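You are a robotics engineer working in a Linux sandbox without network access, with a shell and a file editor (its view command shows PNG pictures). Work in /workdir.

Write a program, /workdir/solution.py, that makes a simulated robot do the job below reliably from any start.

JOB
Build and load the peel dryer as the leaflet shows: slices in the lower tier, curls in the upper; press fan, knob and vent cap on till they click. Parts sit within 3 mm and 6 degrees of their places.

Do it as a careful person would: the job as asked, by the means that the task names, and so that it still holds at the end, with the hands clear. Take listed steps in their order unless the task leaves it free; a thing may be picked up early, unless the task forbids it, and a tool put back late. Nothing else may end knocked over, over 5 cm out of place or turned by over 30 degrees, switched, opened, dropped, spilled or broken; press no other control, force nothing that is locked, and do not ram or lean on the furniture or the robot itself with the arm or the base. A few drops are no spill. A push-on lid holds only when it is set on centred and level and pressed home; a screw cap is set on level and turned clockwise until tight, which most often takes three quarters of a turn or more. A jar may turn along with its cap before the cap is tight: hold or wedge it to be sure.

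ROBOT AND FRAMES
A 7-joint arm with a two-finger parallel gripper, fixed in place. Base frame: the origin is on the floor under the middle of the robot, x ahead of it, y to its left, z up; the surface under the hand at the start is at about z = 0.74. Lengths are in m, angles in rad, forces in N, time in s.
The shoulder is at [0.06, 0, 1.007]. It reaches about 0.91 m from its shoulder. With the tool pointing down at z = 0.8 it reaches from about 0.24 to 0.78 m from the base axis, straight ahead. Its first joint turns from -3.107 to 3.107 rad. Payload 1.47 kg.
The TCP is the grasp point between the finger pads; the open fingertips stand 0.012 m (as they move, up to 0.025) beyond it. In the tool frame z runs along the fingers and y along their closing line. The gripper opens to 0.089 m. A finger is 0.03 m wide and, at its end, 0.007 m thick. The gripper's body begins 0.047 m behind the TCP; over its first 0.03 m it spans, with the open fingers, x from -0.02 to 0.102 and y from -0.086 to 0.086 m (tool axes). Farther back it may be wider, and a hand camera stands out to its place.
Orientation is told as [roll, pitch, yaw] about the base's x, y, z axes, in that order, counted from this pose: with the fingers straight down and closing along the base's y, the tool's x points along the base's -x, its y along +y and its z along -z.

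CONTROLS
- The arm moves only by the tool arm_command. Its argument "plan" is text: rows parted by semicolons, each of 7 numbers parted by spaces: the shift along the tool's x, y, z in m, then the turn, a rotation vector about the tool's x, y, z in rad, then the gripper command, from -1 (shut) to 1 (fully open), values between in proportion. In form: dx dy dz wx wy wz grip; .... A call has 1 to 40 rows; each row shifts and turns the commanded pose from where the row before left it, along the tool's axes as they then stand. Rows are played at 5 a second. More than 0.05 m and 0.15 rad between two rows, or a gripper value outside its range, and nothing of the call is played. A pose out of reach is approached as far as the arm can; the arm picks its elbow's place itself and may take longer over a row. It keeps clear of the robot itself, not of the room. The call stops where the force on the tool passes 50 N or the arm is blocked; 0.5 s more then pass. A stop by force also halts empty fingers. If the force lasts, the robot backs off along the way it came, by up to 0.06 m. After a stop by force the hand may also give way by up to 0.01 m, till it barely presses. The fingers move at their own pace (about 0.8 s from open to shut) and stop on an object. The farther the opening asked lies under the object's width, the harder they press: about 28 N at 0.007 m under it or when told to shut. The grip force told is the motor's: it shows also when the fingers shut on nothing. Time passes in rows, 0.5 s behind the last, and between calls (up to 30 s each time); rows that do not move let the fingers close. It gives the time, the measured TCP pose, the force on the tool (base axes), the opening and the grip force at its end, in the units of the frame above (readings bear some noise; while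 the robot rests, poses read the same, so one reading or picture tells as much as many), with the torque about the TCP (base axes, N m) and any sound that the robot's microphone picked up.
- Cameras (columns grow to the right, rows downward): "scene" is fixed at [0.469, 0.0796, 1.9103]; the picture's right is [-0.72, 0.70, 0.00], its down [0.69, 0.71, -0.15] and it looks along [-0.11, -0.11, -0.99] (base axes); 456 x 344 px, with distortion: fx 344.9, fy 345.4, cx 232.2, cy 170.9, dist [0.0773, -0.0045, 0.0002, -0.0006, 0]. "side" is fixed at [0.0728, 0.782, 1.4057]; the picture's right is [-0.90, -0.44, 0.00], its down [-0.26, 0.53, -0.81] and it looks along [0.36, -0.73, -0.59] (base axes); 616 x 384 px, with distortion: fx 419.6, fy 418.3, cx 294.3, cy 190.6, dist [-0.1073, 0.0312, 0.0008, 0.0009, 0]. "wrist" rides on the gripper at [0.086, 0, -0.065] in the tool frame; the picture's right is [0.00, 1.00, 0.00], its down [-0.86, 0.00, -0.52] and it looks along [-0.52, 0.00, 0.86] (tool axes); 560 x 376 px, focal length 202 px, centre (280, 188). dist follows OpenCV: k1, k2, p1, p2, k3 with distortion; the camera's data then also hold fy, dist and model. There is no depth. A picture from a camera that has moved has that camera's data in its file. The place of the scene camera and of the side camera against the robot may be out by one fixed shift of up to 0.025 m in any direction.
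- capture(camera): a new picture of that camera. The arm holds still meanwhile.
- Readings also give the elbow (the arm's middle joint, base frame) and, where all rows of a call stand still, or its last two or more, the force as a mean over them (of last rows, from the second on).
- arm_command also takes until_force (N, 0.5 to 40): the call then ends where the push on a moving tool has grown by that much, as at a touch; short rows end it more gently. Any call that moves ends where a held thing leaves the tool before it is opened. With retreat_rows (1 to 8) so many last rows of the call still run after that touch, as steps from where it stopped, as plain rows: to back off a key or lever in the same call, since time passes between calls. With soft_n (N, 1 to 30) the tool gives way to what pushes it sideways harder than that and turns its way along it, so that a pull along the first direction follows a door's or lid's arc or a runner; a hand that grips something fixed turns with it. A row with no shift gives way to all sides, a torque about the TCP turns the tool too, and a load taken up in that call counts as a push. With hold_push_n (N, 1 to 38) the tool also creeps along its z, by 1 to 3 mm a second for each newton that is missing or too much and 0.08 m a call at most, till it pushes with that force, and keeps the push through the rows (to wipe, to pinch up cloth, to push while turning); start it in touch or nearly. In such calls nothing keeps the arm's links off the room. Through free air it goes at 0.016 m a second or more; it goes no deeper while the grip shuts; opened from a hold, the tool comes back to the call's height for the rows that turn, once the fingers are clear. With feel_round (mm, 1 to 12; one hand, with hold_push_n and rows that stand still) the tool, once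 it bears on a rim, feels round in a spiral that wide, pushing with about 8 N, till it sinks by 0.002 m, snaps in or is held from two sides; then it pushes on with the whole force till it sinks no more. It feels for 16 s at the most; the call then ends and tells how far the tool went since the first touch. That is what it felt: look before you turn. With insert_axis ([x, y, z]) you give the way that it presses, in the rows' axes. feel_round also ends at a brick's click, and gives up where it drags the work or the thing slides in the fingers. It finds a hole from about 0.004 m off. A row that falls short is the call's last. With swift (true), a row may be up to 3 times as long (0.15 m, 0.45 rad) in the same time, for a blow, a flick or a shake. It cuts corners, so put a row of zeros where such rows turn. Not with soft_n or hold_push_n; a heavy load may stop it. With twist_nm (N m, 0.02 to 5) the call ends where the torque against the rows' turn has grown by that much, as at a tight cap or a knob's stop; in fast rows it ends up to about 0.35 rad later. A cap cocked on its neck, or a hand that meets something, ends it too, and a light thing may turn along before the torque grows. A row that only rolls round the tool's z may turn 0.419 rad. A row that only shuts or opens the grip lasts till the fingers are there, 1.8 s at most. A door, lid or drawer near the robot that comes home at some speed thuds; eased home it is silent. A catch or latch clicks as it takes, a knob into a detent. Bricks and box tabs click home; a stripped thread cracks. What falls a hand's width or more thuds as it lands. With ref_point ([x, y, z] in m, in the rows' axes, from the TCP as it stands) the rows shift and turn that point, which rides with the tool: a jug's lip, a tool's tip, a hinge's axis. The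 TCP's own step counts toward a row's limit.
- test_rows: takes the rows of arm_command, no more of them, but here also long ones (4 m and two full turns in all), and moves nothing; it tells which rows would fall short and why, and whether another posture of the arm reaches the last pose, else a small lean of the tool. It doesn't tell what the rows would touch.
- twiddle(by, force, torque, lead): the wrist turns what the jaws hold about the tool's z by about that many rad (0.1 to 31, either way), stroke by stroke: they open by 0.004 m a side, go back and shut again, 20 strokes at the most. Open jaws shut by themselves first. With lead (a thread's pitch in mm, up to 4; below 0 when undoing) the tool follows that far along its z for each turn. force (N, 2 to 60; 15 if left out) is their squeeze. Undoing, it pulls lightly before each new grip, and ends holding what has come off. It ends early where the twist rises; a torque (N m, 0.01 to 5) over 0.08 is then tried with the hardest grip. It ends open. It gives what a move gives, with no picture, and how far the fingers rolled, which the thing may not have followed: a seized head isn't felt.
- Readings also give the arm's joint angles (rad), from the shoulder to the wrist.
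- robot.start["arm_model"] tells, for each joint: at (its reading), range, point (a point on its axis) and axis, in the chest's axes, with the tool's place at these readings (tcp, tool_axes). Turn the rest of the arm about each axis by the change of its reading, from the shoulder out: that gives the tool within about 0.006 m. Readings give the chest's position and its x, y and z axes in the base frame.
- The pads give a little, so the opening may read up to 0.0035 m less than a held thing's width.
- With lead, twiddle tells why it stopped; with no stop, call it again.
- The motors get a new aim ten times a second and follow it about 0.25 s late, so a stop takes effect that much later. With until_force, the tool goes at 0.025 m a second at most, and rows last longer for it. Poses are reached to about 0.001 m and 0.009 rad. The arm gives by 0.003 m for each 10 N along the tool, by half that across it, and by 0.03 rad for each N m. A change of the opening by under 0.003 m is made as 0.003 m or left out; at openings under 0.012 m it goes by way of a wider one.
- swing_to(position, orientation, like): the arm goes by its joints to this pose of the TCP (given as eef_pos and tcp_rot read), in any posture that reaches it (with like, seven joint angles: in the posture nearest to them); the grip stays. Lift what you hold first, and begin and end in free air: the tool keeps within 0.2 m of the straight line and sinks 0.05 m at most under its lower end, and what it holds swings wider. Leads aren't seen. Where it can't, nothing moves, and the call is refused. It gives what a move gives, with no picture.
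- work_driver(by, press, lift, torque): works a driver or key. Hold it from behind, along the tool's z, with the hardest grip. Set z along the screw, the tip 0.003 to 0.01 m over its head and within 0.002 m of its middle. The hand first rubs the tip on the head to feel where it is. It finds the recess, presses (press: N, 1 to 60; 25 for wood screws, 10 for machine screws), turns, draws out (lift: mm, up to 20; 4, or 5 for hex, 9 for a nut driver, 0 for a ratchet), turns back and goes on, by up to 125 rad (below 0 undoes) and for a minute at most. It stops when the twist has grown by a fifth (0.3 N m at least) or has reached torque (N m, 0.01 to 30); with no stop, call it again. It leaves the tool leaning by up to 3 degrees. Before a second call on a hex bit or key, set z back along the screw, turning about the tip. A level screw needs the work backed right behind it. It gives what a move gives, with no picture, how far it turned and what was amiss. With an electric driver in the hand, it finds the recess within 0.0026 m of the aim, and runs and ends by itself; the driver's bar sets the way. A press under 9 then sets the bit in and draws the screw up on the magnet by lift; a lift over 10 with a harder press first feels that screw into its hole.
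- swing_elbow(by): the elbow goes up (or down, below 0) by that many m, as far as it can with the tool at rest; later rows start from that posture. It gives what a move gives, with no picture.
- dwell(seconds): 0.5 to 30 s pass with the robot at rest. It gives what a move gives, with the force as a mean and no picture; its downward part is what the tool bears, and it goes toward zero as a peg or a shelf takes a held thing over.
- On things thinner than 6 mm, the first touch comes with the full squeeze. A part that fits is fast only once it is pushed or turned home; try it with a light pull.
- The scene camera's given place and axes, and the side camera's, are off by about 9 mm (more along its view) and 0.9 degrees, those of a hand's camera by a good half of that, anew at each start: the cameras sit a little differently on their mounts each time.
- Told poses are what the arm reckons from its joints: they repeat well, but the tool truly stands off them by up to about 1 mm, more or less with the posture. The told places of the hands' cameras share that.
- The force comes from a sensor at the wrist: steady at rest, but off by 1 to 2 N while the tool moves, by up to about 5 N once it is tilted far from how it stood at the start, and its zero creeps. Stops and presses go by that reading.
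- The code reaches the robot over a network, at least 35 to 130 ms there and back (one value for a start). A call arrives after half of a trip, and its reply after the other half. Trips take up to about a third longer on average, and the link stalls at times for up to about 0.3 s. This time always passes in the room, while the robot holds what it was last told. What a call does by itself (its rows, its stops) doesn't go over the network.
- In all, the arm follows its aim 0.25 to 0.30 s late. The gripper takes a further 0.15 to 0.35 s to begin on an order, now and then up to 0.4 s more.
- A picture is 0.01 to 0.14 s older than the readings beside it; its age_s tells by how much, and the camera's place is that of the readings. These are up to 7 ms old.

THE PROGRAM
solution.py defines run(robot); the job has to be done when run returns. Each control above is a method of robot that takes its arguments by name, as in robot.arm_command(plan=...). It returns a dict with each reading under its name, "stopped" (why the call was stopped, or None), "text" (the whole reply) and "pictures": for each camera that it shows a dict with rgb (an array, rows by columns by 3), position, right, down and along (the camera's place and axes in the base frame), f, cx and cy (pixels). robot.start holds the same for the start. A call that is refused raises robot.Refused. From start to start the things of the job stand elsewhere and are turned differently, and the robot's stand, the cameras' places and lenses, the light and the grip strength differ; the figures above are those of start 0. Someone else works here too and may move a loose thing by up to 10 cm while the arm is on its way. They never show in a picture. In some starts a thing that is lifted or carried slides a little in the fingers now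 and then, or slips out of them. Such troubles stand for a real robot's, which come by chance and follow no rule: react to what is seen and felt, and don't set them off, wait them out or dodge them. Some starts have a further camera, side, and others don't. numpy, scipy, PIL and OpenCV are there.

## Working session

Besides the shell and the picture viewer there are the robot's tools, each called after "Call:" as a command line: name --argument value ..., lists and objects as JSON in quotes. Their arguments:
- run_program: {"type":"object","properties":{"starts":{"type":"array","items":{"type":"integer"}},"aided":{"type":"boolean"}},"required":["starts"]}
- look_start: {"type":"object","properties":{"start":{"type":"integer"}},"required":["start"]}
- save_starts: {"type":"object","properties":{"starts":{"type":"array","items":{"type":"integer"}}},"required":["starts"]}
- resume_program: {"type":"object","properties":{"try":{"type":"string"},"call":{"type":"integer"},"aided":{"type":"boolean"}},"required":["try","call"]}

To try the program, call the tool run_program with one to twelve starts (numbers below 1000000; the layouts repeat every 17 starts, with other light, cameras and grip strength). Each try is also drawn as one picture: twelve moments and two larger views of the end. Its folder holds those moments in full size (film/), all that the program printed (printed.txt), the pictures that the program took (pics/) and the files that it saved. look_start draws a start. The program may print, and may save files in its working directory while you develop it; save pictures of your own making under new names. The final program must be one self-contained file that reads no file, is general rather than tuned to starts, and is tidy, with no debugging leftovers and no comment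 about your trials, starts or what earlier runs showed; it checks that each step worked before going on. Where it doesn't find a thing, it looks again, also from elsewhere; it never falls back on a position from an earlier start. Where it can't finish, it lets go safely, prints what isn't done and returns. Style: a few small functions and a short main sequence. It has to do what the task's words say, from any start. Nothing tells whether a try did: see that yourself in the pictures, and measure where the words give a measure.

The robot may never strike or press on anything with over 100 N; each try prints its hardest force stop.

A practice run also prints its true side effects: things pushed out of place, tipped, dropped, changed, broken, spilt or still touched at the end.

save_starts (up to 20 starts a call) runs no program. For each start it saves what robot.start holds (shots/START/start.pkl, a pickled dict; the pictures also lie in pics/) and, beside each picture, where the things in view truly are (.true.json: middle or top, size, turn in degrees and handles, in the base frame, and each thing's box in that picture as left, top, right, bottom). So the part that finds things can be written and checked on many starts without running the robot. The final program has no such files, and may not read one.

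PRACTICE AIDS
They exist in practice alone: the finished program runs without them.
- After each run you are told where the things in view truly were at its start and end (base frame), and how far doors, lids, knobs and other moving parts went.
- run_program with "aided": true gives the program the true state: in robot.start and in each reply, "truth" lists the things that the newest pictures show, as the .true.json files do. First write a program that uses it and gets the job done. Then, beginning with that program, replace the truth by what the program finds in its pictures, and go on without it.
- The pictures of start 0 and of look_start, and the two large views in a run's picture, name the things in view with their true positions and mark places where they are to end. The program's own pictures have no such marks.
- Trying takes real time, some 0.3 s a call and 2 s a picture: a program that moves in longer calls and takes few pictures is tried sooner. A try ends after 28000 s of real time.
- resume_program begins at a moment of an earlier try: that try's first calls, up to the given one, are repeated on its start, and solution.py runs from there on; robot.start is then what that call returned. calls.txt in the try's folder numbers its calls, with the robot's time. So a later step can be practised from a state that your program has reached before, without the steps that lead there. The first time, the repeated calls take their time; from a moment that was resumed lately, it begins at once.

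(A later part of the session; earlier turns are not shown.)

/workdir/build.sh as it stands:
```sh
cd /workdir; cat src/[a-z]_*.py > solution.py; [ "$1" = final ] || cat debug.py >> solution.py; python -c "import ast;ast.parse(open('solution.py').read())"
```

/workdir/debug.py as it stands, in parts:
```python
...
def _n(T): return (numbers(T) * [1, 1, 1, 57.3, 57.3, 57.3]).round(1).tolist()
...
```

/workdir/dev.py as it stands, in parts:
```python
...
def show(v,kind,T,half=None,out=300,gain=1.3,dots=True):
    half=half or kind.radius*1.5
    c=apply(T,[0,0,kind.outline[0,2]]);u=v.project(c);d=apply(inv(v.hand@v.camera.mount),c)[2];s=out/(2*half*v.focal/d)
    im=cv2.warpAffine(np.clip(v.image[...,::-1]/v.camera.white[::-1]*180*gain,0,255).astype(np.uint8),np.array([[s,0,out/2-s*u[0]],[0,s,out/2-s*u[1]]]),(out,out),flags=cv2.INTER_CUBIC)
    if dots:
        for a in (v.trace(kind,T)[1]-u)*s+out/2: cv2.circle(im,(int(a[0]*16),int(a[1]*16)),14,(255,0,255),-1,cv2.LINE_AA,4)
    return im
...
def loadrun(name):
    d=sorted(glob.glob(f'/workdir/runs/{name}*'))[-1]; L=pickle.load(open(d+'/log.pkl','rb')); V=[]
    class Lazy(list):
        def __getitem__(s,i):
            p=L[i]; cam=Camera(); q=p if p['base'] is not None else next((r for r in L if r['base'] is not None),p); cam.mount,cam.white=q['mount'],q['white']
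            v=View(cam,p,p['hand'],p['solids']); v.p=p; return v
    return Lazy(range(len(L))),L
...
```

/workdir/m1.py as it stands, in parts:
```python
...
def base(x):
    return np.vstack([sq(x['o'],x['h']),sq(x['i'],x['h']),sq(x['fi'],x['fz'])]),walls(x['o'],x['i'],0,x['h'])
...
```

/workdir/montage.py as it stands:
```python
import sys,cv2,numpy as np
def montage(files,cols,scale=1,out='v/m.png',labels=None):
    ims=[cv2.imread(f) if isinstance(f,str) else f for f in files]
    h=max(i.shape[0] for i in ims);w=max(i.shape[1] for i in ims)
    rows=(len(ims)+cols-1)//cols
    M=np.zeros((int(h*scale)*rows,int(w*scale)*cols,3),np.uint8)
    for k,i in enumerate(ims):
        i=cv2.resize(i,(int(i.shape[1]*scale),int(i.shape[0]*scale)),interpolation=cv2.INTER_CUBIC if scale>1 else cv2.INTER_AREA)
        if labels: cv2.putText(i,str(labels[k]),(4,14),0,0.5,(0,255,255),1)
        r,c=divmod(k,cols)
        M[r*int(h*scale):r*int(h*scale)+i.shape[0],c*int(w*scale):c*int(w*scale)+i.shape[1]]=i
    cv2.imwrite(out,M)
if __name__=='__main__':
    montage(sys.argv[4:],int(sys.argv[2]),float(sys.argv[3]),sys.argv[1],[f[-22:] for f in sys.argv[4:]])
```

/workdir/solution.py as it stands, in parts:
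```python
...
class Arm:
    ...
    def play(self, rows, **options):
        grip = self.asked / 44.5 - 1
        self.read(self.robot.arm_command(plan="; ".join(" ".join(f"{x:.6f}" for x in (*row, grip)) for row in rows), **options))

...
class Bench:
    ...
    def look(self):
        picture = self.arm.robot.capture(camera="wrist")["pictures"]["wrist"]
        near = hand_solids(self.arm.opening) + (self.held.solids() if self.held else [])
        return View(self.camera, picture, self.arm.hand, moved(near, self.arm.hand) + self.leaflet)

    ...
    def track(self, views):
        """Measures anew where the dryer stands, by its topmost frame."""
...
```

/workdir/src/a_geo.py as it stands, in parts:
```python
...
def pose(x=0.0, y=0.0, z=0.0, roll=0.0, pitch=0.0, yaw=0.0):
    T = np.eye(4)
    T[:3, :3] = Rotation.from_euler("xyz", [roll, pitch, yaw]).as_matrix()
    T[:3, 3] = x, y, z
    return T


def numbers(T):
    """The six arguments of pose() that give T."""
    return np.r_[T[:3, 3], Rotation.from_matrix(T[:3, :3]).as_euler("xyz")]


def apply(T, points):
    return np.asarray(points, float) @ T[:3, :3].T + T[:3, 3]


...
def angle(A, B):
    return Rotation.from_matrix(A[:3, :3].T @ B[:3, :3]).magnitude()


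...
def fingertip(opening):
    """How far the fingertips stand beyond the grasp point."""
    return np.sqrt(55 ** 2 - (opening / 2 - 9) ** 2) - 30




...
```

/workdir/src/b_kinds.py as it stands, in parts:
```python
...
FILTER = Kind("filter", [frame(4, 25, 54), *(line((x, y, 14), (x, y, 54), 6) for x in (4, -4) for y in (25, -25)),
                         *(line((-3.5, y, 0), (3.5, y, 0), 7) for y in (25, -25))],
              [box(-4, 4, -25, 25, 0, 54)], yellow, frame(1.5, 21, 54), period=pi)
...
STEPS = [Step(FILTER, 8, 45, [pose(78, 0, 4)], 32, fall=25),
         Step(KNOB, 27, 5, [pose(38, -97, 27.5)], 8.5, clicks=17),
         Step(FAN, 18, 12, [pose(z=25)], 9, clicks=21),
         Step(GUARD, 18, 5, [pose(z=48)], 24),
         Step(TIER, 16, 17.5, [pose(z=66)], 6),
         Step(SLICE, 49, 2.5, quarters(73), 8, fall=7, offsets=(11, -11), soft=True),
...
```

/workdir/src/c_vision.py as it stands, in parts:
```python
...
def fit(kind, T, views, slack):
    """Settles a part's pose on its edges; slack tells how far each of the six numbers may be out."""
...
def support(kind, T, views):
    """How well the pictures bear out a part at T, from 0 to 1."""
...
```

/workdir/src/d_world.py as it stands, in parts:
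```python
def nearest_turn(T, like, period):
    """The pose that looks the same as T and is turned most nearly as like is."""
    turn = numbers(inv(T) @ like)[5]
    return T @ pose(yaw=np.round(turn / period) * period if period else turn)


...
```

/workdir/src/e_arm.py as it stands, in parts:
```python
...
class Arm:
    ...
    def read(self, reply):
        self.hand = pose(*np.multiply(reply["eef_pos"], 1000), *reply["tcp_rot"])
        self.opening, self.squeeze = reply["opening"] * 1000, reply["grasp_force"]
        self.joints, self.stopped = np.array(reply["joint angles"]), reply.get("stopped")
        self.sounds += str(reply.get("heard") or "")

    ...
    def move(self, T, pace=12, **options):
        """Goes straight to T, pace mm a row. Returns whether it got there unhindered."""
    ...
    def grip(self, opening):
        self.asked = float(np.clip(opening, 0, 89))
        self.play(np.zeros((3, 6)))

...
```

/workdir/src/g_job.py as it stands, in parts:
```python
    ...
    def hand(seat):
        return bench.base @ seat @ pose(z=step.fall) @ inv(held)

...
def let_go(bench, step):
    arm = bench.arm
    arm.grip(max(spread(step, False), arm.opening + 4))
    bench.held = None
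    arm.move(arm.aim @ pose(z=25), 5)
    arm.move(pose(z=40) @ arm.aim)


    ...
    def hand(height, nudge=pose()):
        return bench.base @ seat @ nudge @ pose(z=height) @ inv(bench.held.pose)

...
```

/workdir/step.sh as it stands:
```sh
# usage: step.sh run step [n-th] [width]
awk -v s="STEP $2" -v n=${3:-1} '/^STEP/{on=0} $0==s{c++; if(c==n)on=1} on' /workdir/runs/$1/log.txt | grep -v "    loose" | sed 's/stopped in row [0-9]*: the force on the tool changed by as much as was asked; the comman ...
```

Call:
resume_program --try "014_start0" --call 34

```text
start 0: the program ran to its end; ended at 158 s after 40 calls; force stops 0; side effects: none; picture: runs/015_start0/film.png
truly, at the start (base frame, m): peel dryer base middle [0.44, -0.029, 0.776], turned -88.0 degrees; air filter middle [0.568, -0.431, 0.775], turned -90.0 degrees; fan guard middle [0.351, 0.175, 0.756], turned -94.0 degrees; drying tier middle [0.362, 0.344, 0.768], turned -94.0 degrees; mandarin slice middle [0.363, -0.186, 0.759], turned -90.0 degrees; mandarin slice middle [0.363, -0.266, 0.759], turned -90.0 degrees; mandarin slice middle [0.363, -0.346, 0.759], turned -90.0 degrees; mandarin slice middle [0.363, -0.426, 0.759], turned -90.0 degrees; drying tier middle [0.521, 0.164, 0.768], turned -94.0 degrees; peel curl middle [0.425, -0.196, 0.759], turned -1.0 degrees; peel curl middle [0.296, -0.288, 0.759], turned 116.0 degrees; peel curl middle [0.497, -0.335, 0.759], turned -44.0 degrees; peel curl middle [0.432, -0.415, 0.759], turned -52.0 degrees; dryer lid middle [0.53, 0.376, 0.759], turned 8.0 degrees; fan middle [0.676, -0.332, 0.75], turned 19.0 degrees; vent cap middle [0.736, -0.41, 0.75], turned 69.0 degrees
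truly, at the end (base frame, m): peel dryer base middle [0.44, -0.029, 0.776], turned -88.0 degrees; air filter middle [0.466, -0.099, 0.799], turned -89.0 degrees; fan guard middle [0.351, 0.175, 0.756], turned -94.0 degrees; drying tier middle [0.362, 0.344, 0.768], turned -94.0 degrees; mandarin slice middle [0.363, -0.186, 0.759], turned -90.0 degrees; mandarin slice middle [0.363, -0.266, 0.759], turned -90.0 degrees; mandarin slice middle [0.363, -0.346, 0.759], turned -90.0 degrees; mandarin slice middle [0.363, -0.426, 0.759], turned -90.0 degrees; drying tier middle [0.521, 0.164, 0.768], turned -94.0 degrees; peel curl middle [0.425, -0.196, 0.759], turned -1.0 degrees; peel curl middle [0.296, -0.288, 0.759], turned 116.0 degrees; peel curl middle [0.497, -0.335, 0.759], turned -44.0 degrees; peel curl middle [0.432, -0.415, 0.759], turned -52.0 degrees; dryer lid middle [0.53, 0.376, 0.759], turned 8.0 degrees; fan middle [0.676, -0.332, 0.75], turned 19.0 degrees; vent cap middle [0.736, -0.41, 0.75], turned 69.0 degrees
.2, -0.1, -0.1] corner [ 4.2 24.3  2.2] [0.0, 0.0, 0.0] [-0.01, 0.01, 0.0] 
straight [0.4, -0.1, -3.9, -0.2, -0.1, -0.1] corner [ 4.4 24.9 -4. ] [0.1, 0.1, 0.4] [-0.01, -0.07, 0.0] stopped in row 15: the fo
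hover [-0.2, -0.1, 2.5, 0.5, -0.1, -0.1] corner [ 3.8 24.8  2.7] [-0.2, 0.2, -0.3] [-0.03, -0.04, 0.0] 
straight [-0.2, 0.3, -0.8, 0.5, -0.1, -0.1] corner [ 3.8 25.3 -0.6] [-0.5, 0.0, 0.3] [0.02, -0.05, 0.0] stopped in row 10: the fo
hover [0.4, 0.7, 3.1, -0.2, -0.1, -0.1] corner [ 4.4 25.7  3. ] [-0.5, -0.1, -0.5] [0.01, -0.08, 0.0] 
straight [0.1, 1.0, -1.0, -0.2, -0.1, -0.1] corner [ 4.2 26.  -1.1] [-0.3, 0.2, 0.5] [-0.01, -0.03, 0.0] stopped in row 11: the fo
tilted [-1.6, -2.5, 6.8, -5.0, 9.2, 0.1] corner [ 2.  22.4  4. ] [0.0, 0.8, -0.6] [-0.11, -0.01, 0.0] 
(-2, -3, -1.2, 9, 5) [-2.3, -3.0, 1.7, -5.1, 9.2, 0.1] corner [ 1.3 21.9 -1.1] [-0.1, 0.5, -0.6] [-0.06, -0.02, 0.0] 
(0.8, -3, -1.5, 9, 5) [0.8, -3.0, 1.6, -5.0, 9.3, 0.1] corner [ 4.3 21.9 -1.2] [-0.2, 1.2, -0.4] [-0.08, -0.06, 0.0] 
(0.8, -3, -3, 0, 5) [-0.3, -2.3, -1.3, -4.9, 0.2, 0.2] corner [ 3.6 22.6 -3.4] [0.0, 0.1, -0.3] [-0.01, 0.01, -0.01] 
(0.5, 1.2, -3, 0, 5) [-0.2, 0.0, -1.4, -5.4, 0.4, 0.1] corner [ 3.7 24.9 -3.8] [-2.6, -0.3, 0.7] [0.01, 0.19, 0.0] 
(0.3, 1.2, -4, 0, 0) [0.0, 0.3, -3.0, -0.2, 0.2, 0.2] corner [ 3.9 25.3 -3.1] [-1.9, 0.1, -0.8] [-0.01, 0.14, 0.01] 
(0, 0, -7, 0, 0) [0.3, 0.3, -4.4, -0.1, 0.0, 0.2] corner [ 4.2 25.3 -4.4] [-3.0, -0.3, 3.9] [-0.02, 0.14, 0.0] 
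(0, 0, -11, 0, 0) [0.3, 0.3, -7.0, -0.2, 0.2, 0.3] corner [ 4.2 25.3 -7.1] [-6.1, 0.7, 8.8] [0.03, 0.22, 0.02] 
tilted [-2.0, -2.4, 5.4, -4.8, 8.9, 0.2] corner [ 1.5 22.5  2.7] [0.0, 0.7, -0.4] [-0.1, -0.01, 0.0] 
(-2, -3, -1.2, 9, 5) [-1.8, -1.8, 0.6, -4.7, 8.8, 0.2] corner [ 1.8 23.1 -2. ] [-0.2, 0.6, -0.2] [-0.07, -0.03, 0.0] 
(0.8, -3, -1.5, 9, 5) [0.8, -2.1, 0.5, -4.7, 8.9, 0.2] corner [ 4.3 22.8 -2.1] [-0.3, 1.1, -0.4] [0.0, -0.06, 0.0] 
(0.8, -3, -3, 0, 5) [-0.2, -2.2, -1.9, -5.0, 0.3, 0.1] corner [ 3.7 22.7 -4.1] [-0.2, 0.0, -0.4] [0.01, -0.02, -0.01] 
(0.5, 1.2, -3, 0, 5) [-0.6, -0.0, -1.3, -5.3, 0.4, 0.1] corner [ 3.3 24.9 -3.7] [-2.7, 0.0, -0.2] [-0.03, 0.16, 0.0] 
(0.3, 1.2, -4, 0, 0) [-0.0, 0.3, -3.8, -0.1, 0.0, 0.3] corner [ 3.8 25.3 -3.8] [-4.2, 0.1, 0.9] [-0.02, 0.2, 0.02] 
(0, 0, -7, 0, 0) [-0.0, 0.3, -4.5, 0.0, 0.0, 0.3] corner [ 3.8 25.3 -4.5] [-4.3, 0.4, 4.7] [0.04, 0.23, 0.03] 
(0, 0, -11, 0, 0) [0.3, 0.3, -7.3, -0.1, 0.0, 0.2] corner [ 4.2 25.3 -7.3] [-7.1, 0.2, 9.4] [0.0, 0.28, 0.02]
```

```bash
cd /workdir && head -4 runs/015_start0/printed.txt; cat > t.py <<'E'
exec(open('dev.py').read())
ims=[];lab=[]
V,L=loadrun('015_start0')
B=L[0]['base']
vs=[V[i] for i in range(2,len(L))]
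T=fit(FILTER,B@pose(78.7,0,32),vs,[2,2,2,.1,.1,.1]); print((numbers(inv(B)@T)*[1,1,1,57.3,57.3,57.3]).round(1),support(FILTER,T,vs))
for i in range(len(L)):
    ims.append(show(V[i],FILTER,T@pose(z=0),half=65,out=520,dots=i>1)); lab.append(str(i))
montage(ims,3,1,'v/a.png',lab)
E
python t.py
```

```text
hover [-0.7, -0.0, 2.7, -0.2, -0.1, -0.1] corner [ 3.3 25.   2.6] [0.0, 0.3, -0.1] [-0.04, 0.0, 0.0] 
straight [0.0, 0.6, -1.1, -0.2, -0.1, -0.1] corner [ 4.  25.6 -1.2] [-0.1, 0.1, 0.7] [0.0, 0.02, 0.0] stopped in row 12: the fo
hover [0.2, -0.7, 2.3, -0.2, -0.1, -0.1] corner [ 4.2 24.3  2.2] [0.0, 0.0, 0.0] [-0.01, 0.01, 0.0] 
straight [0.4, -0.1, -3.9, -0.2, -0.1, -0.1] corner [ 4.4 24.9 -4. ] [0.1, 0.1, 0.4] [-0.01, -0.07, 0.0] stopped in row 15: the fo
[78.5  2.1 31.5  1.3 -0.2 -1. ] 0.7456272492709095
```

View /workdir/v/a.png

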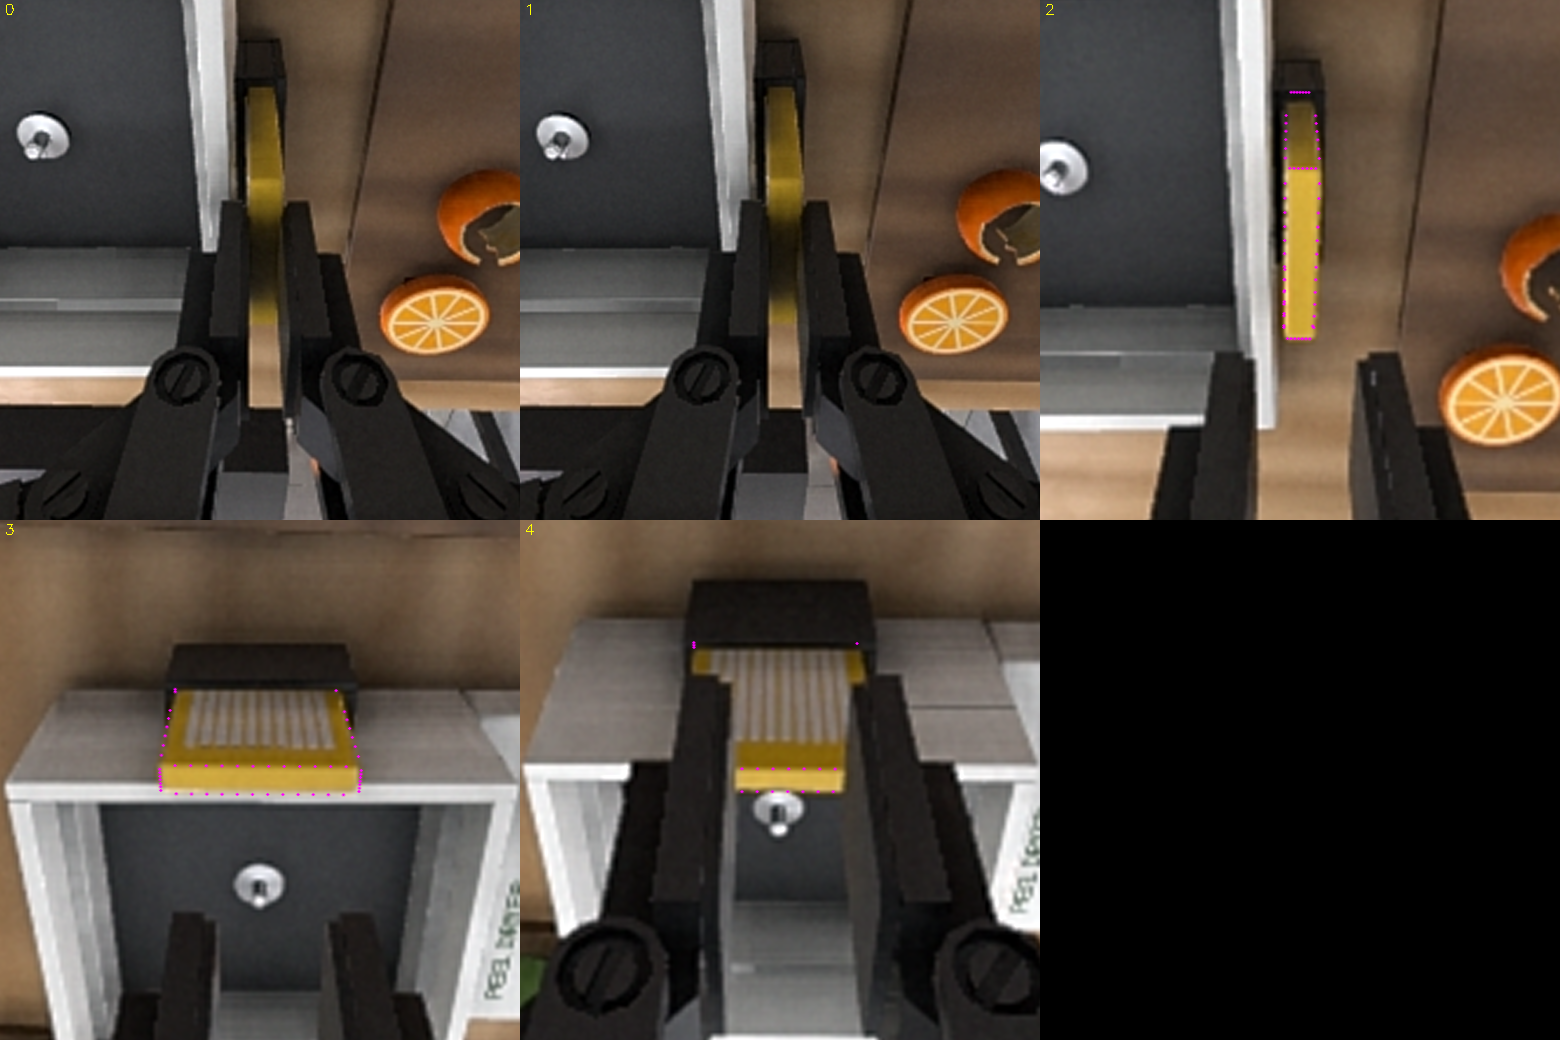

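```bash
cd /workdir && cat > x.py <<'E'
def main(b):
    arm=b.arm; step=STEPS[0]
    origin=pose(78.7,0,38)
    turn=nearest_turn(np.eye(4),inv(b.base)@arm.hand@b.held.pose,pi); held=b.held.pose
    def rock(dx,dy,z,phi,th): return b.base@origin@pose(4+dx,25+dy,z,roll=-radians(th),pitch=radians(phi))@pose(-4,-25)@turn@inv(held)
    def rep(tag):
        P=inv(b.base@origin)@arm.hand@held@inv(turn)
        print(tag,_n(P),arm.last['force'],(arm.stopped or '')[:15],arm.sounds)
    arm.move(rock(-2,-3,4,9,5),2)
    for w in ((-2,-3,-1.2,9,5),(0.8,-3,-1.5,9,5),(0.8,-3,-3,0,5),(0.3,0,-3,0,5),(0.3,0,-3,0,0),(0.3,-0.5,-5,0,0),(0.3,-0.5,-7,0,0),(0.3,-0.5,-9,0,0),(0.3,-0.5,-11,0,0),(0.3,-0.5,-13,0,0)):
        arm.move(rock(*w),0.8,until_force=15); rep(str(w))
    let_go(b,step)
    arm.grip(0)
    top=b.base@pose(85,0,38+54+fingertip(0))@turn@pose(yaw=pi/2)
    if angle(top,arm.hand)>1: top=top@pose(yaw=pi)
    arm.move(top); 
    arm.move(top@pose(z=-20),0.8,until_force=3)
    for k in range(14):
        ok=arm.move(arm.aim@pose(z=-3),0.8,until_force=15)
        print('bottom',(apply(inv(b.base)@arm.hand,[0,0,-fingertip(0)-54])).round(1),arm.last['force'],arm.sounds,ok)
        if abs(arm.last['force'][2])>22: break
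    arm.move(top)
E
python resume.py 014_start0 13 x.py
```

```text
resume 014_start0 call 34
```

Call:
resume_program --try "014_start0" --call 34

```text
start 0: the program ran to its end; ended at 136 s after 30 calls; force stops 0; side effects: none; picture: runs/016_start0/film.png
truly, at the start (base frame, m): peel dryer base middle [0.44, -0.029, 0.776], turned -88.0 degrees; air filter middle [0.568, -0.431, 0.775], turned -90.0 degrees; fan guard middle [0.351, 0.175, 0.756], turned -94.0 degrees; drying tier middle [0.362, 0.344, 0.768], turned -94.0 degrees; mandarin slice middle [0.363, -0.186, 0.759], turned -90.0 degrees; mandarin slice middle [0.363, -0.266, 0.759], turned -90.0 degrees; mandarin slice middle [0.363, -0.346, 0.759], turned -90.0 degrees; mandarin slice middle [0.363, -0.426, 0.759], turned -90.0 degrees; drying tier middle [0.521, 0.164, 0.768], turned -94.0 degrees; peel curl middle [0.425, -0.196, 0.759], turned -1.0 degrees; peel curl middle [0.296, -0.288, 0.759], turned 116.0 degrees; peel curl middle [0.497, -0.335, 0.759], turned -44.0 degrees; peel curl middle [0.432, -0.415, 0.759], turned -52.0 degrees; dryer lid middle [0.53, 0.376, 0.759], turned 8.0 degrees; fan middle [0.676, -0.332, 0.75], turned 19.0 degrees; vent cap middle [0.736, -0.41, 0.75], turned 69.0 degrees
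truly, at the end (base frame, m): peel dryer base middle [0.44, -0.029, 0.776], turned -88.0 degrees; air filter middle [0.466, -0.099, 0.773], turned -88.0 degrees; fan guard middle [0.351, 0.175, 0.756], turned -94.0 degrees; drying tier middle [0.362, 0.344, 0.768], turned -94.0 degrees; mandarin slice middle [0.363, -0.186, 0.759], turned -90.0 degrees; mandarin slice middle [0.363, -0.266, 0.759], turned -90.0 degrees; mandarin slice middle [0.363, -0.346, 0.759], turned -90.0 degrees; mandarin slice middle [0.363, -0.426, 0.759], turned -90.0 degrees; drying tier middle [0.521, 0.164, 0.768], turned -94.0 degrees; peel curl middle [0.425, -0.196, 0.759], turned -1.0 degrees; peel curl middle [0.296, -0.288, 0.759], turned 116.0 degrees; peel curl middle [0.497, -0.335, 0.759], turned -44.0 degrees; peel curl middle [0.432, -0.415, 0.759], turned -52.0 degrees; dryer lid middle [0.53, 0.376, 0.759], turned 8.0 degrees; fan middle [0.676, -0.332, 0.75], turned 19.0 degrees; vent cap middle [0.736, -0.41, 0.75], turned 69.0 degrees
(-2, -3, -1.2, 9, 5) [-1.3, -3.4, 2.0, -5.1, 8.7, -0.1] [0.2, 0.6, -0.5]  
(0.8, -3, -1.5, 9, 5) [0.7, -3.5, 1.3, -5.1, 9.0, -0.1] [0.3, 2.4, -0.2]  
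(0.8, -3, -3, 0, 5) [0.6, -3.4, -0.7, -5.3, -0.4, -0.0] [-0.1, 0.2, -0.2]  
(0.3, 0, -3, 0, 5) [0.6, -0.5, -0.6, -5.3, -0.4, -0.0] [-0.3, 0.0, -0.1]  
(0.3, 0, -3, 0, 0) [0.4, -0.3, -2.3, -0.2, -0.5, 0.1] [-0.5, -0.1, -0.1]  
(0.3, -0.5, -5, 0, 0) [0.7, -0.0, -3.5, 0.2, -0.5, 0.1] [1.1, -0.1, 2.1]  
(0.3, -0.5, -7, 0, 0) [0.5, -0.2, -4.8, 0.0, -0.5, -0.1] [-0.4, -0.5, 4.8]  
(0.3, -0.5, -9, 0, 0) [0.6, -0.3, -6.4, -0.1, -0.5, -0.1] [-1.2, -0.6, 6.9]  
(0.3, -0.5, -11, 0, 0) [0.7, -0.1, -7.9, 0.0, -0.5, -0.1] [-1.6, 0.0, 8.2]  
(0.3, -0.5, -13, 0, 0) [0.4, -0.0, -9.6, 0.0, -0.4, 0.1] [-2.7, 0.0, 10.9]  
bottom [86.1 -0.4 29.3] [-2.9, -0.1, 6.2]  True
bottom [86.7  0.4 28.4] [-4.7, -1.0, 10.7]  True
bottom [86.9  0.6 25. ] [-3.5, -0.5, 10.2]  True
bottom [86.6  0.4 22.7] [-4.2, -1.2, 12.2]  True
bottom [86.8  0.5 19.5] [-4.4, -1.3, 12.2]  True
bottom [86.9  0.5 16.3] [-3.6, -1.2, 12.2]  True
bottom [87.4  0.6 13.9] [-3.4, -0.9, 12.5]  True
bottom [87.1  0.6 10. ] [-3.3, -1.0, 12.6]  True
bottom [87.2  0.9  7.1] [-3.8, -1.0, 12.7]  True
bottom [87.1  0.8  5.7] [-5.1, -0.7, 15.9]  True
bottom [87.   0.8  5.6] [-8.2, 0.1, 22.6]  True
```

```bash
cd /workdir && cat runs/016_start0/printed.txt
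```

```text
(-2, -3, -1.2, 9, 5) [-1.3, -3.4, 2.0, -5.1, 8.7, -0.1] [0.2, 0.6, -0.5]  
(0.8, -3, -1.5, 9, 5) [0.7, -3.5, 1.3, -5.1, 9.0, -0.1] [0.3, 2.4, -0.2]  
(0.8, -3, -3, 0, 5) [0.6, -3.4, -0.7, -5.3, -0.4, -0.0] [-0.1, 0.2, -0.2]  
(0.3, 0, -3, 0, 5) [0.6, -0.5, -0.6, -5.3, -0.4, -0.0] [-0.3, 0.0, -0.1]  
(0.3, 0, -3, 0, 0) [0.4, -0.3, -2.3, -0.2, -0.5, 0.1] [-0.5, -0.1, -0.1]  
(0.3, -0.5, -5, 0, 0) [0.7, -0.0, -3.5, 0.2, -0.5, 0.1] [1.1, -0.1, 2.1]  
(0.3, -0.5, -7, 0, 0) [0.5, -0.2, -4.8, 0.0, -0.5, -0.1] [-0.4, -0.5, 4.8]  
(0.3, -0.5, -9, 0, 0) [0.6, -0.3, -6.4, -0.1, -0.5, -0.1] [-1.2, -0.6, 6.9]  
(0.3, -0.5, -11, 0, 0) [0.7, -0.1, -7.9, 0.0, -0.5, -0.1] [-1.6, 0.0, 8.2]  
(0.3, -0.5, -13, 0, 0) [0.4, -0.0, -9.6, 0.0, -0.4, 0.1] [-2.7, 0.0, 10.9]  
bottom [86.1 -0.4 29.3] [-2.9, -0.1, 6.2]  True
bottom [86.7  0.4 28.4] [-4.7, -1.0, 10.7]  True
bottom [86.9  0.6 25. ] [-3.5, -0.5, 10.2]  True
bottom [86.6  0.4 22.7] [-4.2, -1.2, 12.2]  True
bottom [86.8  0.5 19.5] [-4.4, -1.3, 12.2]  True
bottom [86.9  0.5 16.3] [-3.6, -1.2, 12.2]  True
bottom [87.4  0.6 13.9] [-3.4, -0.9, 12.5]  True
bottom [87.1  0.6 10. ] [-3.3, -1.0, 12.6]  True
bottom [87.2  0.9  7.1] [-3.8, -1.0, 12.7]  True
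bottom [87.1  0.8  5.7] [-5.1, -0.7, 15.9]  True
bottom [87.   0.8  5.6] [-8.2, 0.1, 22.6]  True
```

```bash
cd /workdir
for s in 0 1 4 8; do awk '/^STEP/{if(n)printf "%s:%d ",n,c; n=$2;c=0} /move \(0.6,\)/{c++} END{print n":"c}' runs/014_start$s/log.txt; done
cat > x.py <<'E'
def main(b):
    arm=b.arm; step=STEPS[2]; held=b.held.pose
    seat=nearest_turn(step.seats[0],inv(b.base)@arm.hand@held,0)
    def hand(z,n=pose()): return b.base@n@seat@pose(z=z)@inv(held)
    def rep(tag):
        P=inv(b.base@step.seats[0])@arm.hand@held
        print(tag,_n(P)[:3],arm.last['force'],(arm.stopped or '')[:200],arm.sounds, [l for l in arm.last['text'].split('\n') if 'feel' in l or 'felt' in l])
    for n in (pose(),pose(2,0),pose(0,2),pose(-2,0),pose(0,-2),pose(2.5,2.5)):
        arm.move(hand(12,n),2); arm.move(hand(-4,n),0.6,until_force=3); rep('touch')
        arm.play(np.zeros((3,6)),hold_push_n=9,feel_round=4,insert_axis=(arm.hand[2,:3]*-arm.TOOL).tolist()); arm.aim=arm.hand; rep('felt')
        if 'snap' in arm.sounds: break
        arm.move(pose(z=22)@arm.aim,3)
        v=b.look(); b.track([v])
E
python resume.py 014_start1 33 x.py
```

```text
filter:17 knob:0 fan:1 guard:1 tier:1 slice:4 tier:1 curl:4 lid:0
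filter:1 knob:1 fan:26 guard:1 tier:2 slice:4 tier:1 curl:2 lid:8 cap:1
filter:18 knob:5 fan:1 guard:3 tier:1 slice:0 tier:1 curl:4 lid:1 cap:1
filter:16 knob:0 fan:2 guard:1 tier:1 slice:4 tier:10 curl:4 lid:0
resume 014_start1 call 119
```

Call:
resume_program --try "014_start1" --call 119

```text
start 1: the program ran to its end; ended at 312 s after 31 calls; force stops 0; side effects: dryer fan is still touched; picture: runs/017_start1/film.png
truly, at the start (base frame, m): peel dryer base middle [0.403, 0.353, 0.776], turned -45.0 degrees; air filter middle [0.742, 0.132, 0.775], turned -45.0 degrees; fan guard middle [0.171, 0.371, 0.756], turned 144.0 degrees; drying tier middle [0.036, 0.51, 0.768], turned 49.0 degrees; mandarin slice middle [0.424, 0.161, 0.759], turned -45.0 degrees; mandarin slice middle [0.48, 0.104, 0.759], turned -45.0 degrees; mandarin slice middle [0.537, 0.047, 0.759], turned -45.0 degrees; mandarin slice middle [0.593, -0.009, 0.759], turned -45.0 degrees; drying tier middle [0.309, 0.523, 0.768], turned -45.0 degrees; peel curl middle [0.398, 0.069, 0.756], turned -35.0 degrees; peel curl middle [0.571, -0.082, 0.756], turned 37.0 degrees; peel curl middle [0.498, 0.189, 0.759], turned 94.0 degrees; peel curl middle [0.548, 0.15, 0.759], turned -36.0 degrees; dryer lid middle [0.159, 0.675, 0.759], turned -51.0 degrees; fan middle [0.568, 0.332, 0.758], turned -56.0 degrees; vent cap middle [0.706, 0.18, 0.758], turned -103.0 degrees
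truly, at the end (base frame, m): peel dryer base middle [0.403, 0.353, 0.776], turned -45.0 degrees; air filter middle [0.469, 0.32, 0.789], turned -44.0 degrees; fan guard middle [0.171, 0.371, 0.756], turned 144.0 degrees; drying tier middle [0.036, 0.51, 0.768], turned 49.0 degrees; mandarin slice middle [0.424, 0.161, 0.759], turned -45.0 degrees; mandarin slice middle [0.48, 0.104, 0.759], turned -45.0 degrees; mandarin slice middle [0.537, 0.047, 0.759], turned -45.0 degrees; mandarin slice middle [0.593, -0.009, 0.759], turned -45.0 degrees; drying tier middle [0.309, 0.523, 0.768], turned -45.0 degrees; peel curl middle [0.398, 0.069, 0.756], turned -35.0 degrees; peel curl middle [0.571, -0.082, 0.756], turned 37.0 degrees; peel curl middle [0.498, 0.189, 0.759], turned 94.0 degrees; peel curl middle [0.548, 0.15, 0.759], turned -36.0 degrees; dryer lid middle [0.159, 0.675, 0.759], turned -51.0 degrees; fan middle [0.415, 0.377, 0.798], turned 13.0 degrees; vent cap middle [0.706, 0.18, 0.758], turned -103.0 degrees
touch [0.8, -0.4, 8.5] [-0.6, 0.2, -0.3] stopped in row 11: the force on the tool changed by as much as was asked; the commanded pose now lies on the row's line, as far along as the tool got  []
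felt [-0.2, -0.7, 0.7] [-0.3, 0.3, 0.8] stopped in row 3: it sank and bears again, or is held from two sides; the commanded pose is now the measured one  []
touch [1.9, 0.2, 8.6] [-0.3, 0.4, 0.0] stopped in row 10: the force on the tool changed by as much as was asked; the commanded pose now lies on the row's line, as far along as the tool got  []
felt [-0.5, -0.7, -0.6] [0.0, -0.1, 0.4] stopped in row 3: it sank and bears again, or is held from two sides; the commanded pose is now the measured one  []
touch [-0.2, 2.8, 8.5] [-0.3, 0.2, 0.1] stopped in row 11: the force on the tool changed by as much as was asked; the commanded pose now lies on the row's line, as far along as the tool got  []
felt [-1.0, 0.2, 0.0] [-0.5, -0.4, 1.0] stopped in row 3: it sank and bears again, or is held from two sides; the commanded pose is now the measured one  []
touch [-1.6, 0.3, 6.1] [0.5, 0.3, -0.3] stopped in row 14: the force on the tool changed by as much as was asked; the commanded pose now lies on the row's line, as far along as the tool got  []
felt [-1.4, 0.3, -0.6] [-0.2, 0.0, 1.4] stopped in row 3: it sank and bears again, or is held from two sides; the commanded pose is now the measured one  []
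touch [0.4, -2.1, 7.9] [-0.3, 0.6, 0.3] stopped in row 11: the force on the tool changed by as much as was asked; the commanded pose now lies on the row's line, as far along as the tool got  []
felt [-0.3, -0.5, -1.3] [-0.6, -0.6, 2.9] stopped in row 3: it sank and bears again, or is held from two sides; the commanded pose is now the measured one  []
touch [2.0, 3.7, 7.4] [0.0, 0.3, -0.1] stopped in row 13: the force on the tool changed by as much as was asked; the commanded pose now lies on the row's line, as far along as the tool got  []
felt [-0.8, -0.7, -2.0] [0.0, 0.2, 0.9] stopped in row 3: it sank and bears again, or is held from two sides; the commanded pose is now the measured one  []
```

```bash
cd /workdir && sh step.sh 014_start1 lid 1 120 | grep -v -e "(5,)" -e "(2,)" -e TOUCH | head -60;  sh step.sh 014_start8 tier 2 120 | grep -v -e "(5,)" -e "(2,)" -e TOUCH | head -75
```

```text
STEP lid
  take call 544
    grip plan [0.0,0.0,36.6,0.0,0.0,-165.0] part [157.0,678.3,746.9,1.1,0.1,39.5] cpu 0.1
    pic 136 call 546 t 993.1 [130.3,634.5,983.1,-1.0,0.2,-125.4]
      grip 48 -> 48.4 0.1
    grip plan [0.0,0.0,36.6,0.0,0.0,-165.0] part [158.7,675.4,745.6,0.2,-0.9,39.8] cpu 0.1
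    pic 137 call 549 t 997.4 [158.4,674.4,827.1,-0.1,0.9,-125.4]
    grip plan [0.0,0.0,36.6,0.0,0.0,-165.0] part [158.7,674.9,747.6,-0.5,-0.1,39.5] cpu 0.1
      move (2.5,) 5N True left [0.3,-0.1,0.5] F [0.0,-0.4,-0.1]
      grip 24 -> 30.8 22.2
  seat_part call 554
    pic 138 call 556 t 1010.3 [399.9,348.8,989.8,0.1,0.4,-119.9]
    held [-0.7,-0.2,-0.5] [-0.2,-0.0,-0.0] 0.57 open 30.8 22.2
    track tier [0.1,-0.5,-0.5,-0.0,0.0,0.1] 0.69
    pic 139 call 558 t 1014.0 [413.1,374.8,930.6,0.6,0.4,-119.4]
    held [-0.1,0.2,-0.2] [0.7,-0.0,-0.1] 0.67 open 30.8 22.1
    track tier [-0.0,0.2,-0.4,-0.0,-0.0,-0.1] 0.55
      move (0.6,) 3N False left [0.1,0.1,-7.5] F [0.1,-0.4,0.5]
    pic 140 call 561 t 1020.0 [414.5,375.9,913.0,1.1,0.6,-119.4]
    held [0.4,1.8,0.5] [-1.6,0.3,0.2] 0.63 open 30.8 22.2
    pic 141 call 564 t 1022.6 [414.2,375.2,929.4,0.6,-1.6,-119.9]
    held [0.2,0.1,0.1] [0.6,-0.2,-0.1] 0.6 open 30.8 22.0
    track tier [0.4,0.2,-0.1,0.0,0.0,0.5] 0.52
      move (0.6,) 3N False left [-0.2,-0.0,-10.5] F [-0.2,-0.8,0.0]
    pic 142 call 567 t 1027.9 [415.5,375.9,915.8,0.5,-1.9,-119.4]
    held [-0.0,-0.1,0.1] [-0.2,0.2,0.1] 0.6 open 30.8 21.8
    pic 143 call 570 t 1030.3 [414.6,376.1,929.9,0.3,-1.3,-119.4]
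    held [-0.6,0.7,-0.6] [1.0,-0.1,0.1] 0.64 open 30.8 22.3
    track tier [-0.1,-0.1,0.1,0.0,0.0,-0.1] 0.51
      move (0.6,) 3N False left [0.1,-0.0,-10.9] F [0.2,-0.9,0.6]
    pic 144 call 573 t 1035.3 [414.6,377.1,916.1,0.7,-1.8,-118.9]
    held [0.4,-0.3,0.6] [-0.3,0.1,-0.1] 0.61 open 30.8 22.2
    pic 145 call 576 t 1037.7 [415.0,376.4,929.6,0.8,-1.7,-119.9]
    held [-0.5,0.4,-0.4] [0.6,-0.1,-0.0] 0.56 open 30.8 22.2
    track tier [0.0,0.2,-0.3,-0.0,-0.0,-0.0] 0.52
      move (0.6,) 3N False left [-0.3,0.5,-10.8] F [0.6,-0.2,0.3]
    pic 146 call 579 t 1042.6 [416.5,376.6,915.8,1.4,-2.0,-119.5]
    held [0.1,0.3,0.6] [-0.7,0.5,0.2] 0.59 open 30.8 21.7
    pic 147 call 582 t 1044.7 [414.3,377.5,928.3,1.0,-2.7,-120.0]
    held [-0.3,0.3,-0.3] [0.3,-0.2,-0.1] 0.6 open 30.8 22.1
    track tier [0.1,-0.0,0.1,0.0,0.0,0.2] 0.51
      move (0.6,) 3N False left [0.0,-0.4,-11.1] F [0.6,-0.5,-0.1]
    pic 148 call 585 t 1049.6 [415.1,379.1,916.0,0.8,-2.9,-119.5]
    held [-0.1,0.0,0.0] [-0.3,0.1,0.1] 0.56 open 30.8 22.1
    pic 149 call 588 t 1051.7 [414.3,377.2,929.5,1.9,-3.1,-119.5]
    held [-0.1,0.0,-0.3] [-0.2,-0.0,0.1] 0.42 open 30.8 22.6
    track tier [0.0,0.1,-0.1,0.0,0.0,-0.0] 0.51
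      move (0.6,) 3N False left [-0.5,0.2,-11.1] F [0.3,-0.3,-1.2]
    pic 150 call 591 t 1056.3 [414.8,376.2,915.7,1.6,-3.3,-119.0]
    held [-0.1,-1.0,0.4] [0.5,-0.1,-0.1] 0.55 open 30.8 22.0
    pic 151 call 594 t 1058.7 [414.9,377.0,929.7,2.0,-2.0,-119.7]
    held [-0.4,-1.0,-0.1] [0.8,-1.1,-1.8] 0.63 open 30.8 22.3
    track tier [-0.4,-0.2,-0.1,0.0,-0.0,-0.5] 0.5
      move (0.6,) 3N False left [-0.1,-0.1,-9.2] F [0.3,-0.4,0.2]
    pic 152 call 597 t 1064.1 [416.7,377.6,915.7,2.2,-0.9,-119.7]
    held [0.3,-0.0,0.4] [-0.4,0.2,0.2] 0.59 open 30.8 22.3
    pic 153 call 600 t 1066.5 [415.3,376.3,929.6,1.6,-0.6,-120.3]
    held [0.1,0.3,-0.6] [0.4,-0.1,-0.0] 0.58 open 30.8 22.3
    track tier [-0.0,-0.1,0.1,0.0,-0.0,-0.1] 0.51
      move (0.6,) 3N False left [0.0,0.4,-4.3] F [0.7,-0.4,-0.6]
STEP tier
  take call 351
    grip plan [0.0,0.0,42.5,0.0,0.0,-30.0] part [168.5,580.3,746.9,0.0,-0.2,-43.7] cpu 0.1
    pic 91 call 353 t 627.0 [183.2,532.4,988.5,0.2,0.0,-73.6]
      grip 32 -> 31.5 0.1
    grip plan [0.0,0.0,42.5,0.0,0.0,-30.0] part [167.9,580.9,747.5,0.0,-0.3,-43.8] cpu 0.1
    pic 92 call 356 t 632.1 [168.0,581.0,835.0,0.1,-0.4,-73.6]
    grip plan [0.0,0.0,42.5,0.0,0.0,-30.0] part [168.0,581.2,748.8,0.2,-0.2,-43.7] cpu 0.1
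      move (2.5,) 5N True left [0.1,0.1,0.3] F [-0.3,-0.1,0.4]
      grip 8 -> 16.0 21.2
  seat_part call 361
    pic 93 call 363 t 643.3 [511.0,357.2,963.0,-0.2,-0.1,-156.1]
    held [-0.3,-0.0,-0.1] [0.0,0.2,-0.2] 0.64 open 16.0 20.9
    track tier [-0.6,0.1,-0.3,-0.0,-0.0,0.1] 0.64
    pic 94 call 365 t 647.0 [537.0,371.3,902.4,-0.1,-0.1,-156.1]
    held [-0.0,-0.0,0.0] [0.0,0.0,-0.0] 0.71 open 16.0 20.5
    track tier [-0.1,-0.0,-0.1,-0.0,-0.0,-0.1] 0.65
      move (0.6,) 3N False left [0.3,-0.1,-10.0] F [-0.3,-0.1,-0.4]
    pic 95 call 368 t 651.7 [537.1,370.9,888.4,0.1,0.0,-156.1]
    held [-0.5,-0.6,0.2] [0.3,-0.2,-0.0] 0.67 open 16.0 20.9
    pic 96 call 371 t 654.0 [537.3,370.8,902.3,0.8,0.3,-156.1]
    held [-0.2,0.1,-0.0] [-0.1,-0.1,-0.0] 0.72 open 16.0 21.0
    track tier [0.7,0.4,-0.2,0.0,0.0,0.7] 0.63
      move (0.6,) 3N False left [-0.2,-0.2,-9.7] F [0.0,-0.3,0.0]
    pic 97 call 374 t 658.4 [538.0,371.1,887.9,0.7,0.8,-155.6]
    held [-0.5,0.6,0.3] [-0.2,-0.2,-0.0] 0.68 open 16.0 20.3
    pic 98 call 377 t 660.7 [537.3,371.6,902.2,1.8,-0.3,-155.6]
    held [0.2,-0.0,0.0] [0.1,0.1,0.0] 0.69 open 16.0 21.1
    track tier [0.6,-0.0,0.3,0.0,0.0,0.3] 0.61
      move (0.6,) 3N False left [0.4,0.8,-8.2] F [-0.3,0.2,0.9]
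    pic 99 call 380 t 665.5 [538.6,370.1,886.7,1.9,-0.3,-155.6]
    held [0.7,1.0,0.1] [-0.4,0.3,-0.0] 0.67 open 16.0 21.0
    pic 100 call 383 t 667.8 [539.4,370.9,901.9,0.6,-1.1,-155.6]
    held [-0.0,-0.0,-0.0] [0.0,-0.0,-0.0] 0.66 open 16.0 21.0
    track tier [0.0,0.0,0.1,-0.0,0.0,0.1] 0.56
      move (0.6,) 3N False left [0.0,-0.1,-10.1] F [-0.1,0.0,0.4]
    pic 101 call 386 t 673.1 [538.2,371.2,888.7,0.2,-1.1,-155.6]
    held [-0.4,0.1,0.2] [-0.1,-0.2,0.1] 0.64 open 15.5 21.6
    pic 102 call 389 t 675.4 [539.3,371.4,903.4,1.1,-1.3,-155.6]
    held [0.0,-0.1,-0.0] [0.0,0.0,-0.0] 0.66 open 15.5 21.0
    track tier [0.3,0.1,0.2,-0.0,0.0,0.2] 0.53
      move (0.6,) 3N False left [-0.2,-0.1,-10.2] F [-0.1,0.1,0.5]
    pic 103 call 392 t 680.8 [539.7,369.9,889.0,1.1,-1.4,-155.1]
    held [0.1,0.0,0.0] [-0.0,0.0,0.0] 0.67 open 15.5 20.7
    pic 104 call 395 t 683.0 [538.6,370.3,902.8,0.9,-0.7,-155.6]
    held [0.0,0.0,0.0] [0.0,0.0,-0.0] 0.7 open 15.5 21.2
    track tier [-0.3,-0.2,0.0,-0.0,0.0,-0.3] 0.61
      move (0.6,) 3N False left [0.0,-0.3,-10.2] F [-0.2,-0.2,0.8]
    pic 105 call 398 t 687.7 [539.4,372.1,889.0,0.8,-0.7,-155.7]
    held [-0.2,0.0,-0.0] [-0.0,-0.1,-0.0] 0.67 open 15.5 20.9
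    pic 106 call 401 t 689.9 [538.7,371.5,902.7,1.1,-1.4,-156.2]
    held [0.1,-0.1,0.0] [0.1,0.1,-0.0] 0.67 open 15.5 20.8
    track tier [0.1,0.2,0.0,-0.0,0.0,0.1] 0.56
      move (0.6,) 3N False left [-0.1,0.1,-7.5] F [-0.6,0.1,1.4]
    pic 107 call 404 t 696.4 [537.9,370.3,886.4,1.2,-1.4,-156.1]
    held [0.4,-2.1,0.1] [0.7,0.1,0.1] 0.76 open 15.5 20.4
    pic 108 call 407 t 698.8 [538.5,369.7,902.0,0.2,1.1,-155.7]
    held [0.1,0.0,0.0] [0.0,0.1,0.0] 0.7 open 15.5 20.8
    track tier [-0.7,-0.4,-0.2,0.0,0.0,-0.7] 0.63
      move (0.6,) 3N False left [0.6,0.7,-9.4] F [-0.2,0.0,-0.3]
    pic 109 call 410 t 703.6 [538.4,369.2,888.0,0.3,1.1,-156.2]
    held [0.4,0.2,-0.0] [-0.1,0.2,-0.0] 0.66 open 15.5 21.0
    pic 110 call 413 t 705.8 [538.5,370.1,903.0,-0.5,0.9,-156.7]
    held [-0.1,0.1,0.0] [-0.1,-0.0,-0.0] 0.69 open 15.5 20.7
    track tier [-0.5,0.2,-0.5,0.0,0.0,-0.3] 0.63
      move (0.6,) 3N False left [-0.0,-0.6,-11.0] F [-0.3,0.0,0.6]
    pic 111 call 416 t 710.3 [536.7,372.8,889.1,-0.5,0.9,-156.7]
    held [-0.1,-0.3,0.1] [0.1,-0.0,-0.0] 0.7 open 15.5 20.9
    pic 112 call 419 t 712.3 [537.3,370.2,901.3,0.2,1.0,-156.7]
    held [-0.0,-0.0,0.0] [0.0,-0.0,-0.0] 0.67 open 15.5 20.7
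    track tier [-0.1,-0.4,0.1,0.0,0.0,-0.1] 0.66
      move (0.6,) 3N False left [-0.6,0.0,-4.5] F [0.0,-0.1,1.1]
    pic 113 call 422 t 718.7 [537.1,368.9,882.7,0.0,1.0,-157.2]
    held [-0.2,-0.2,0.1] [0.2,-0.1,0.0] 0.72 open 15.5 20.8
  let_go call 422
```

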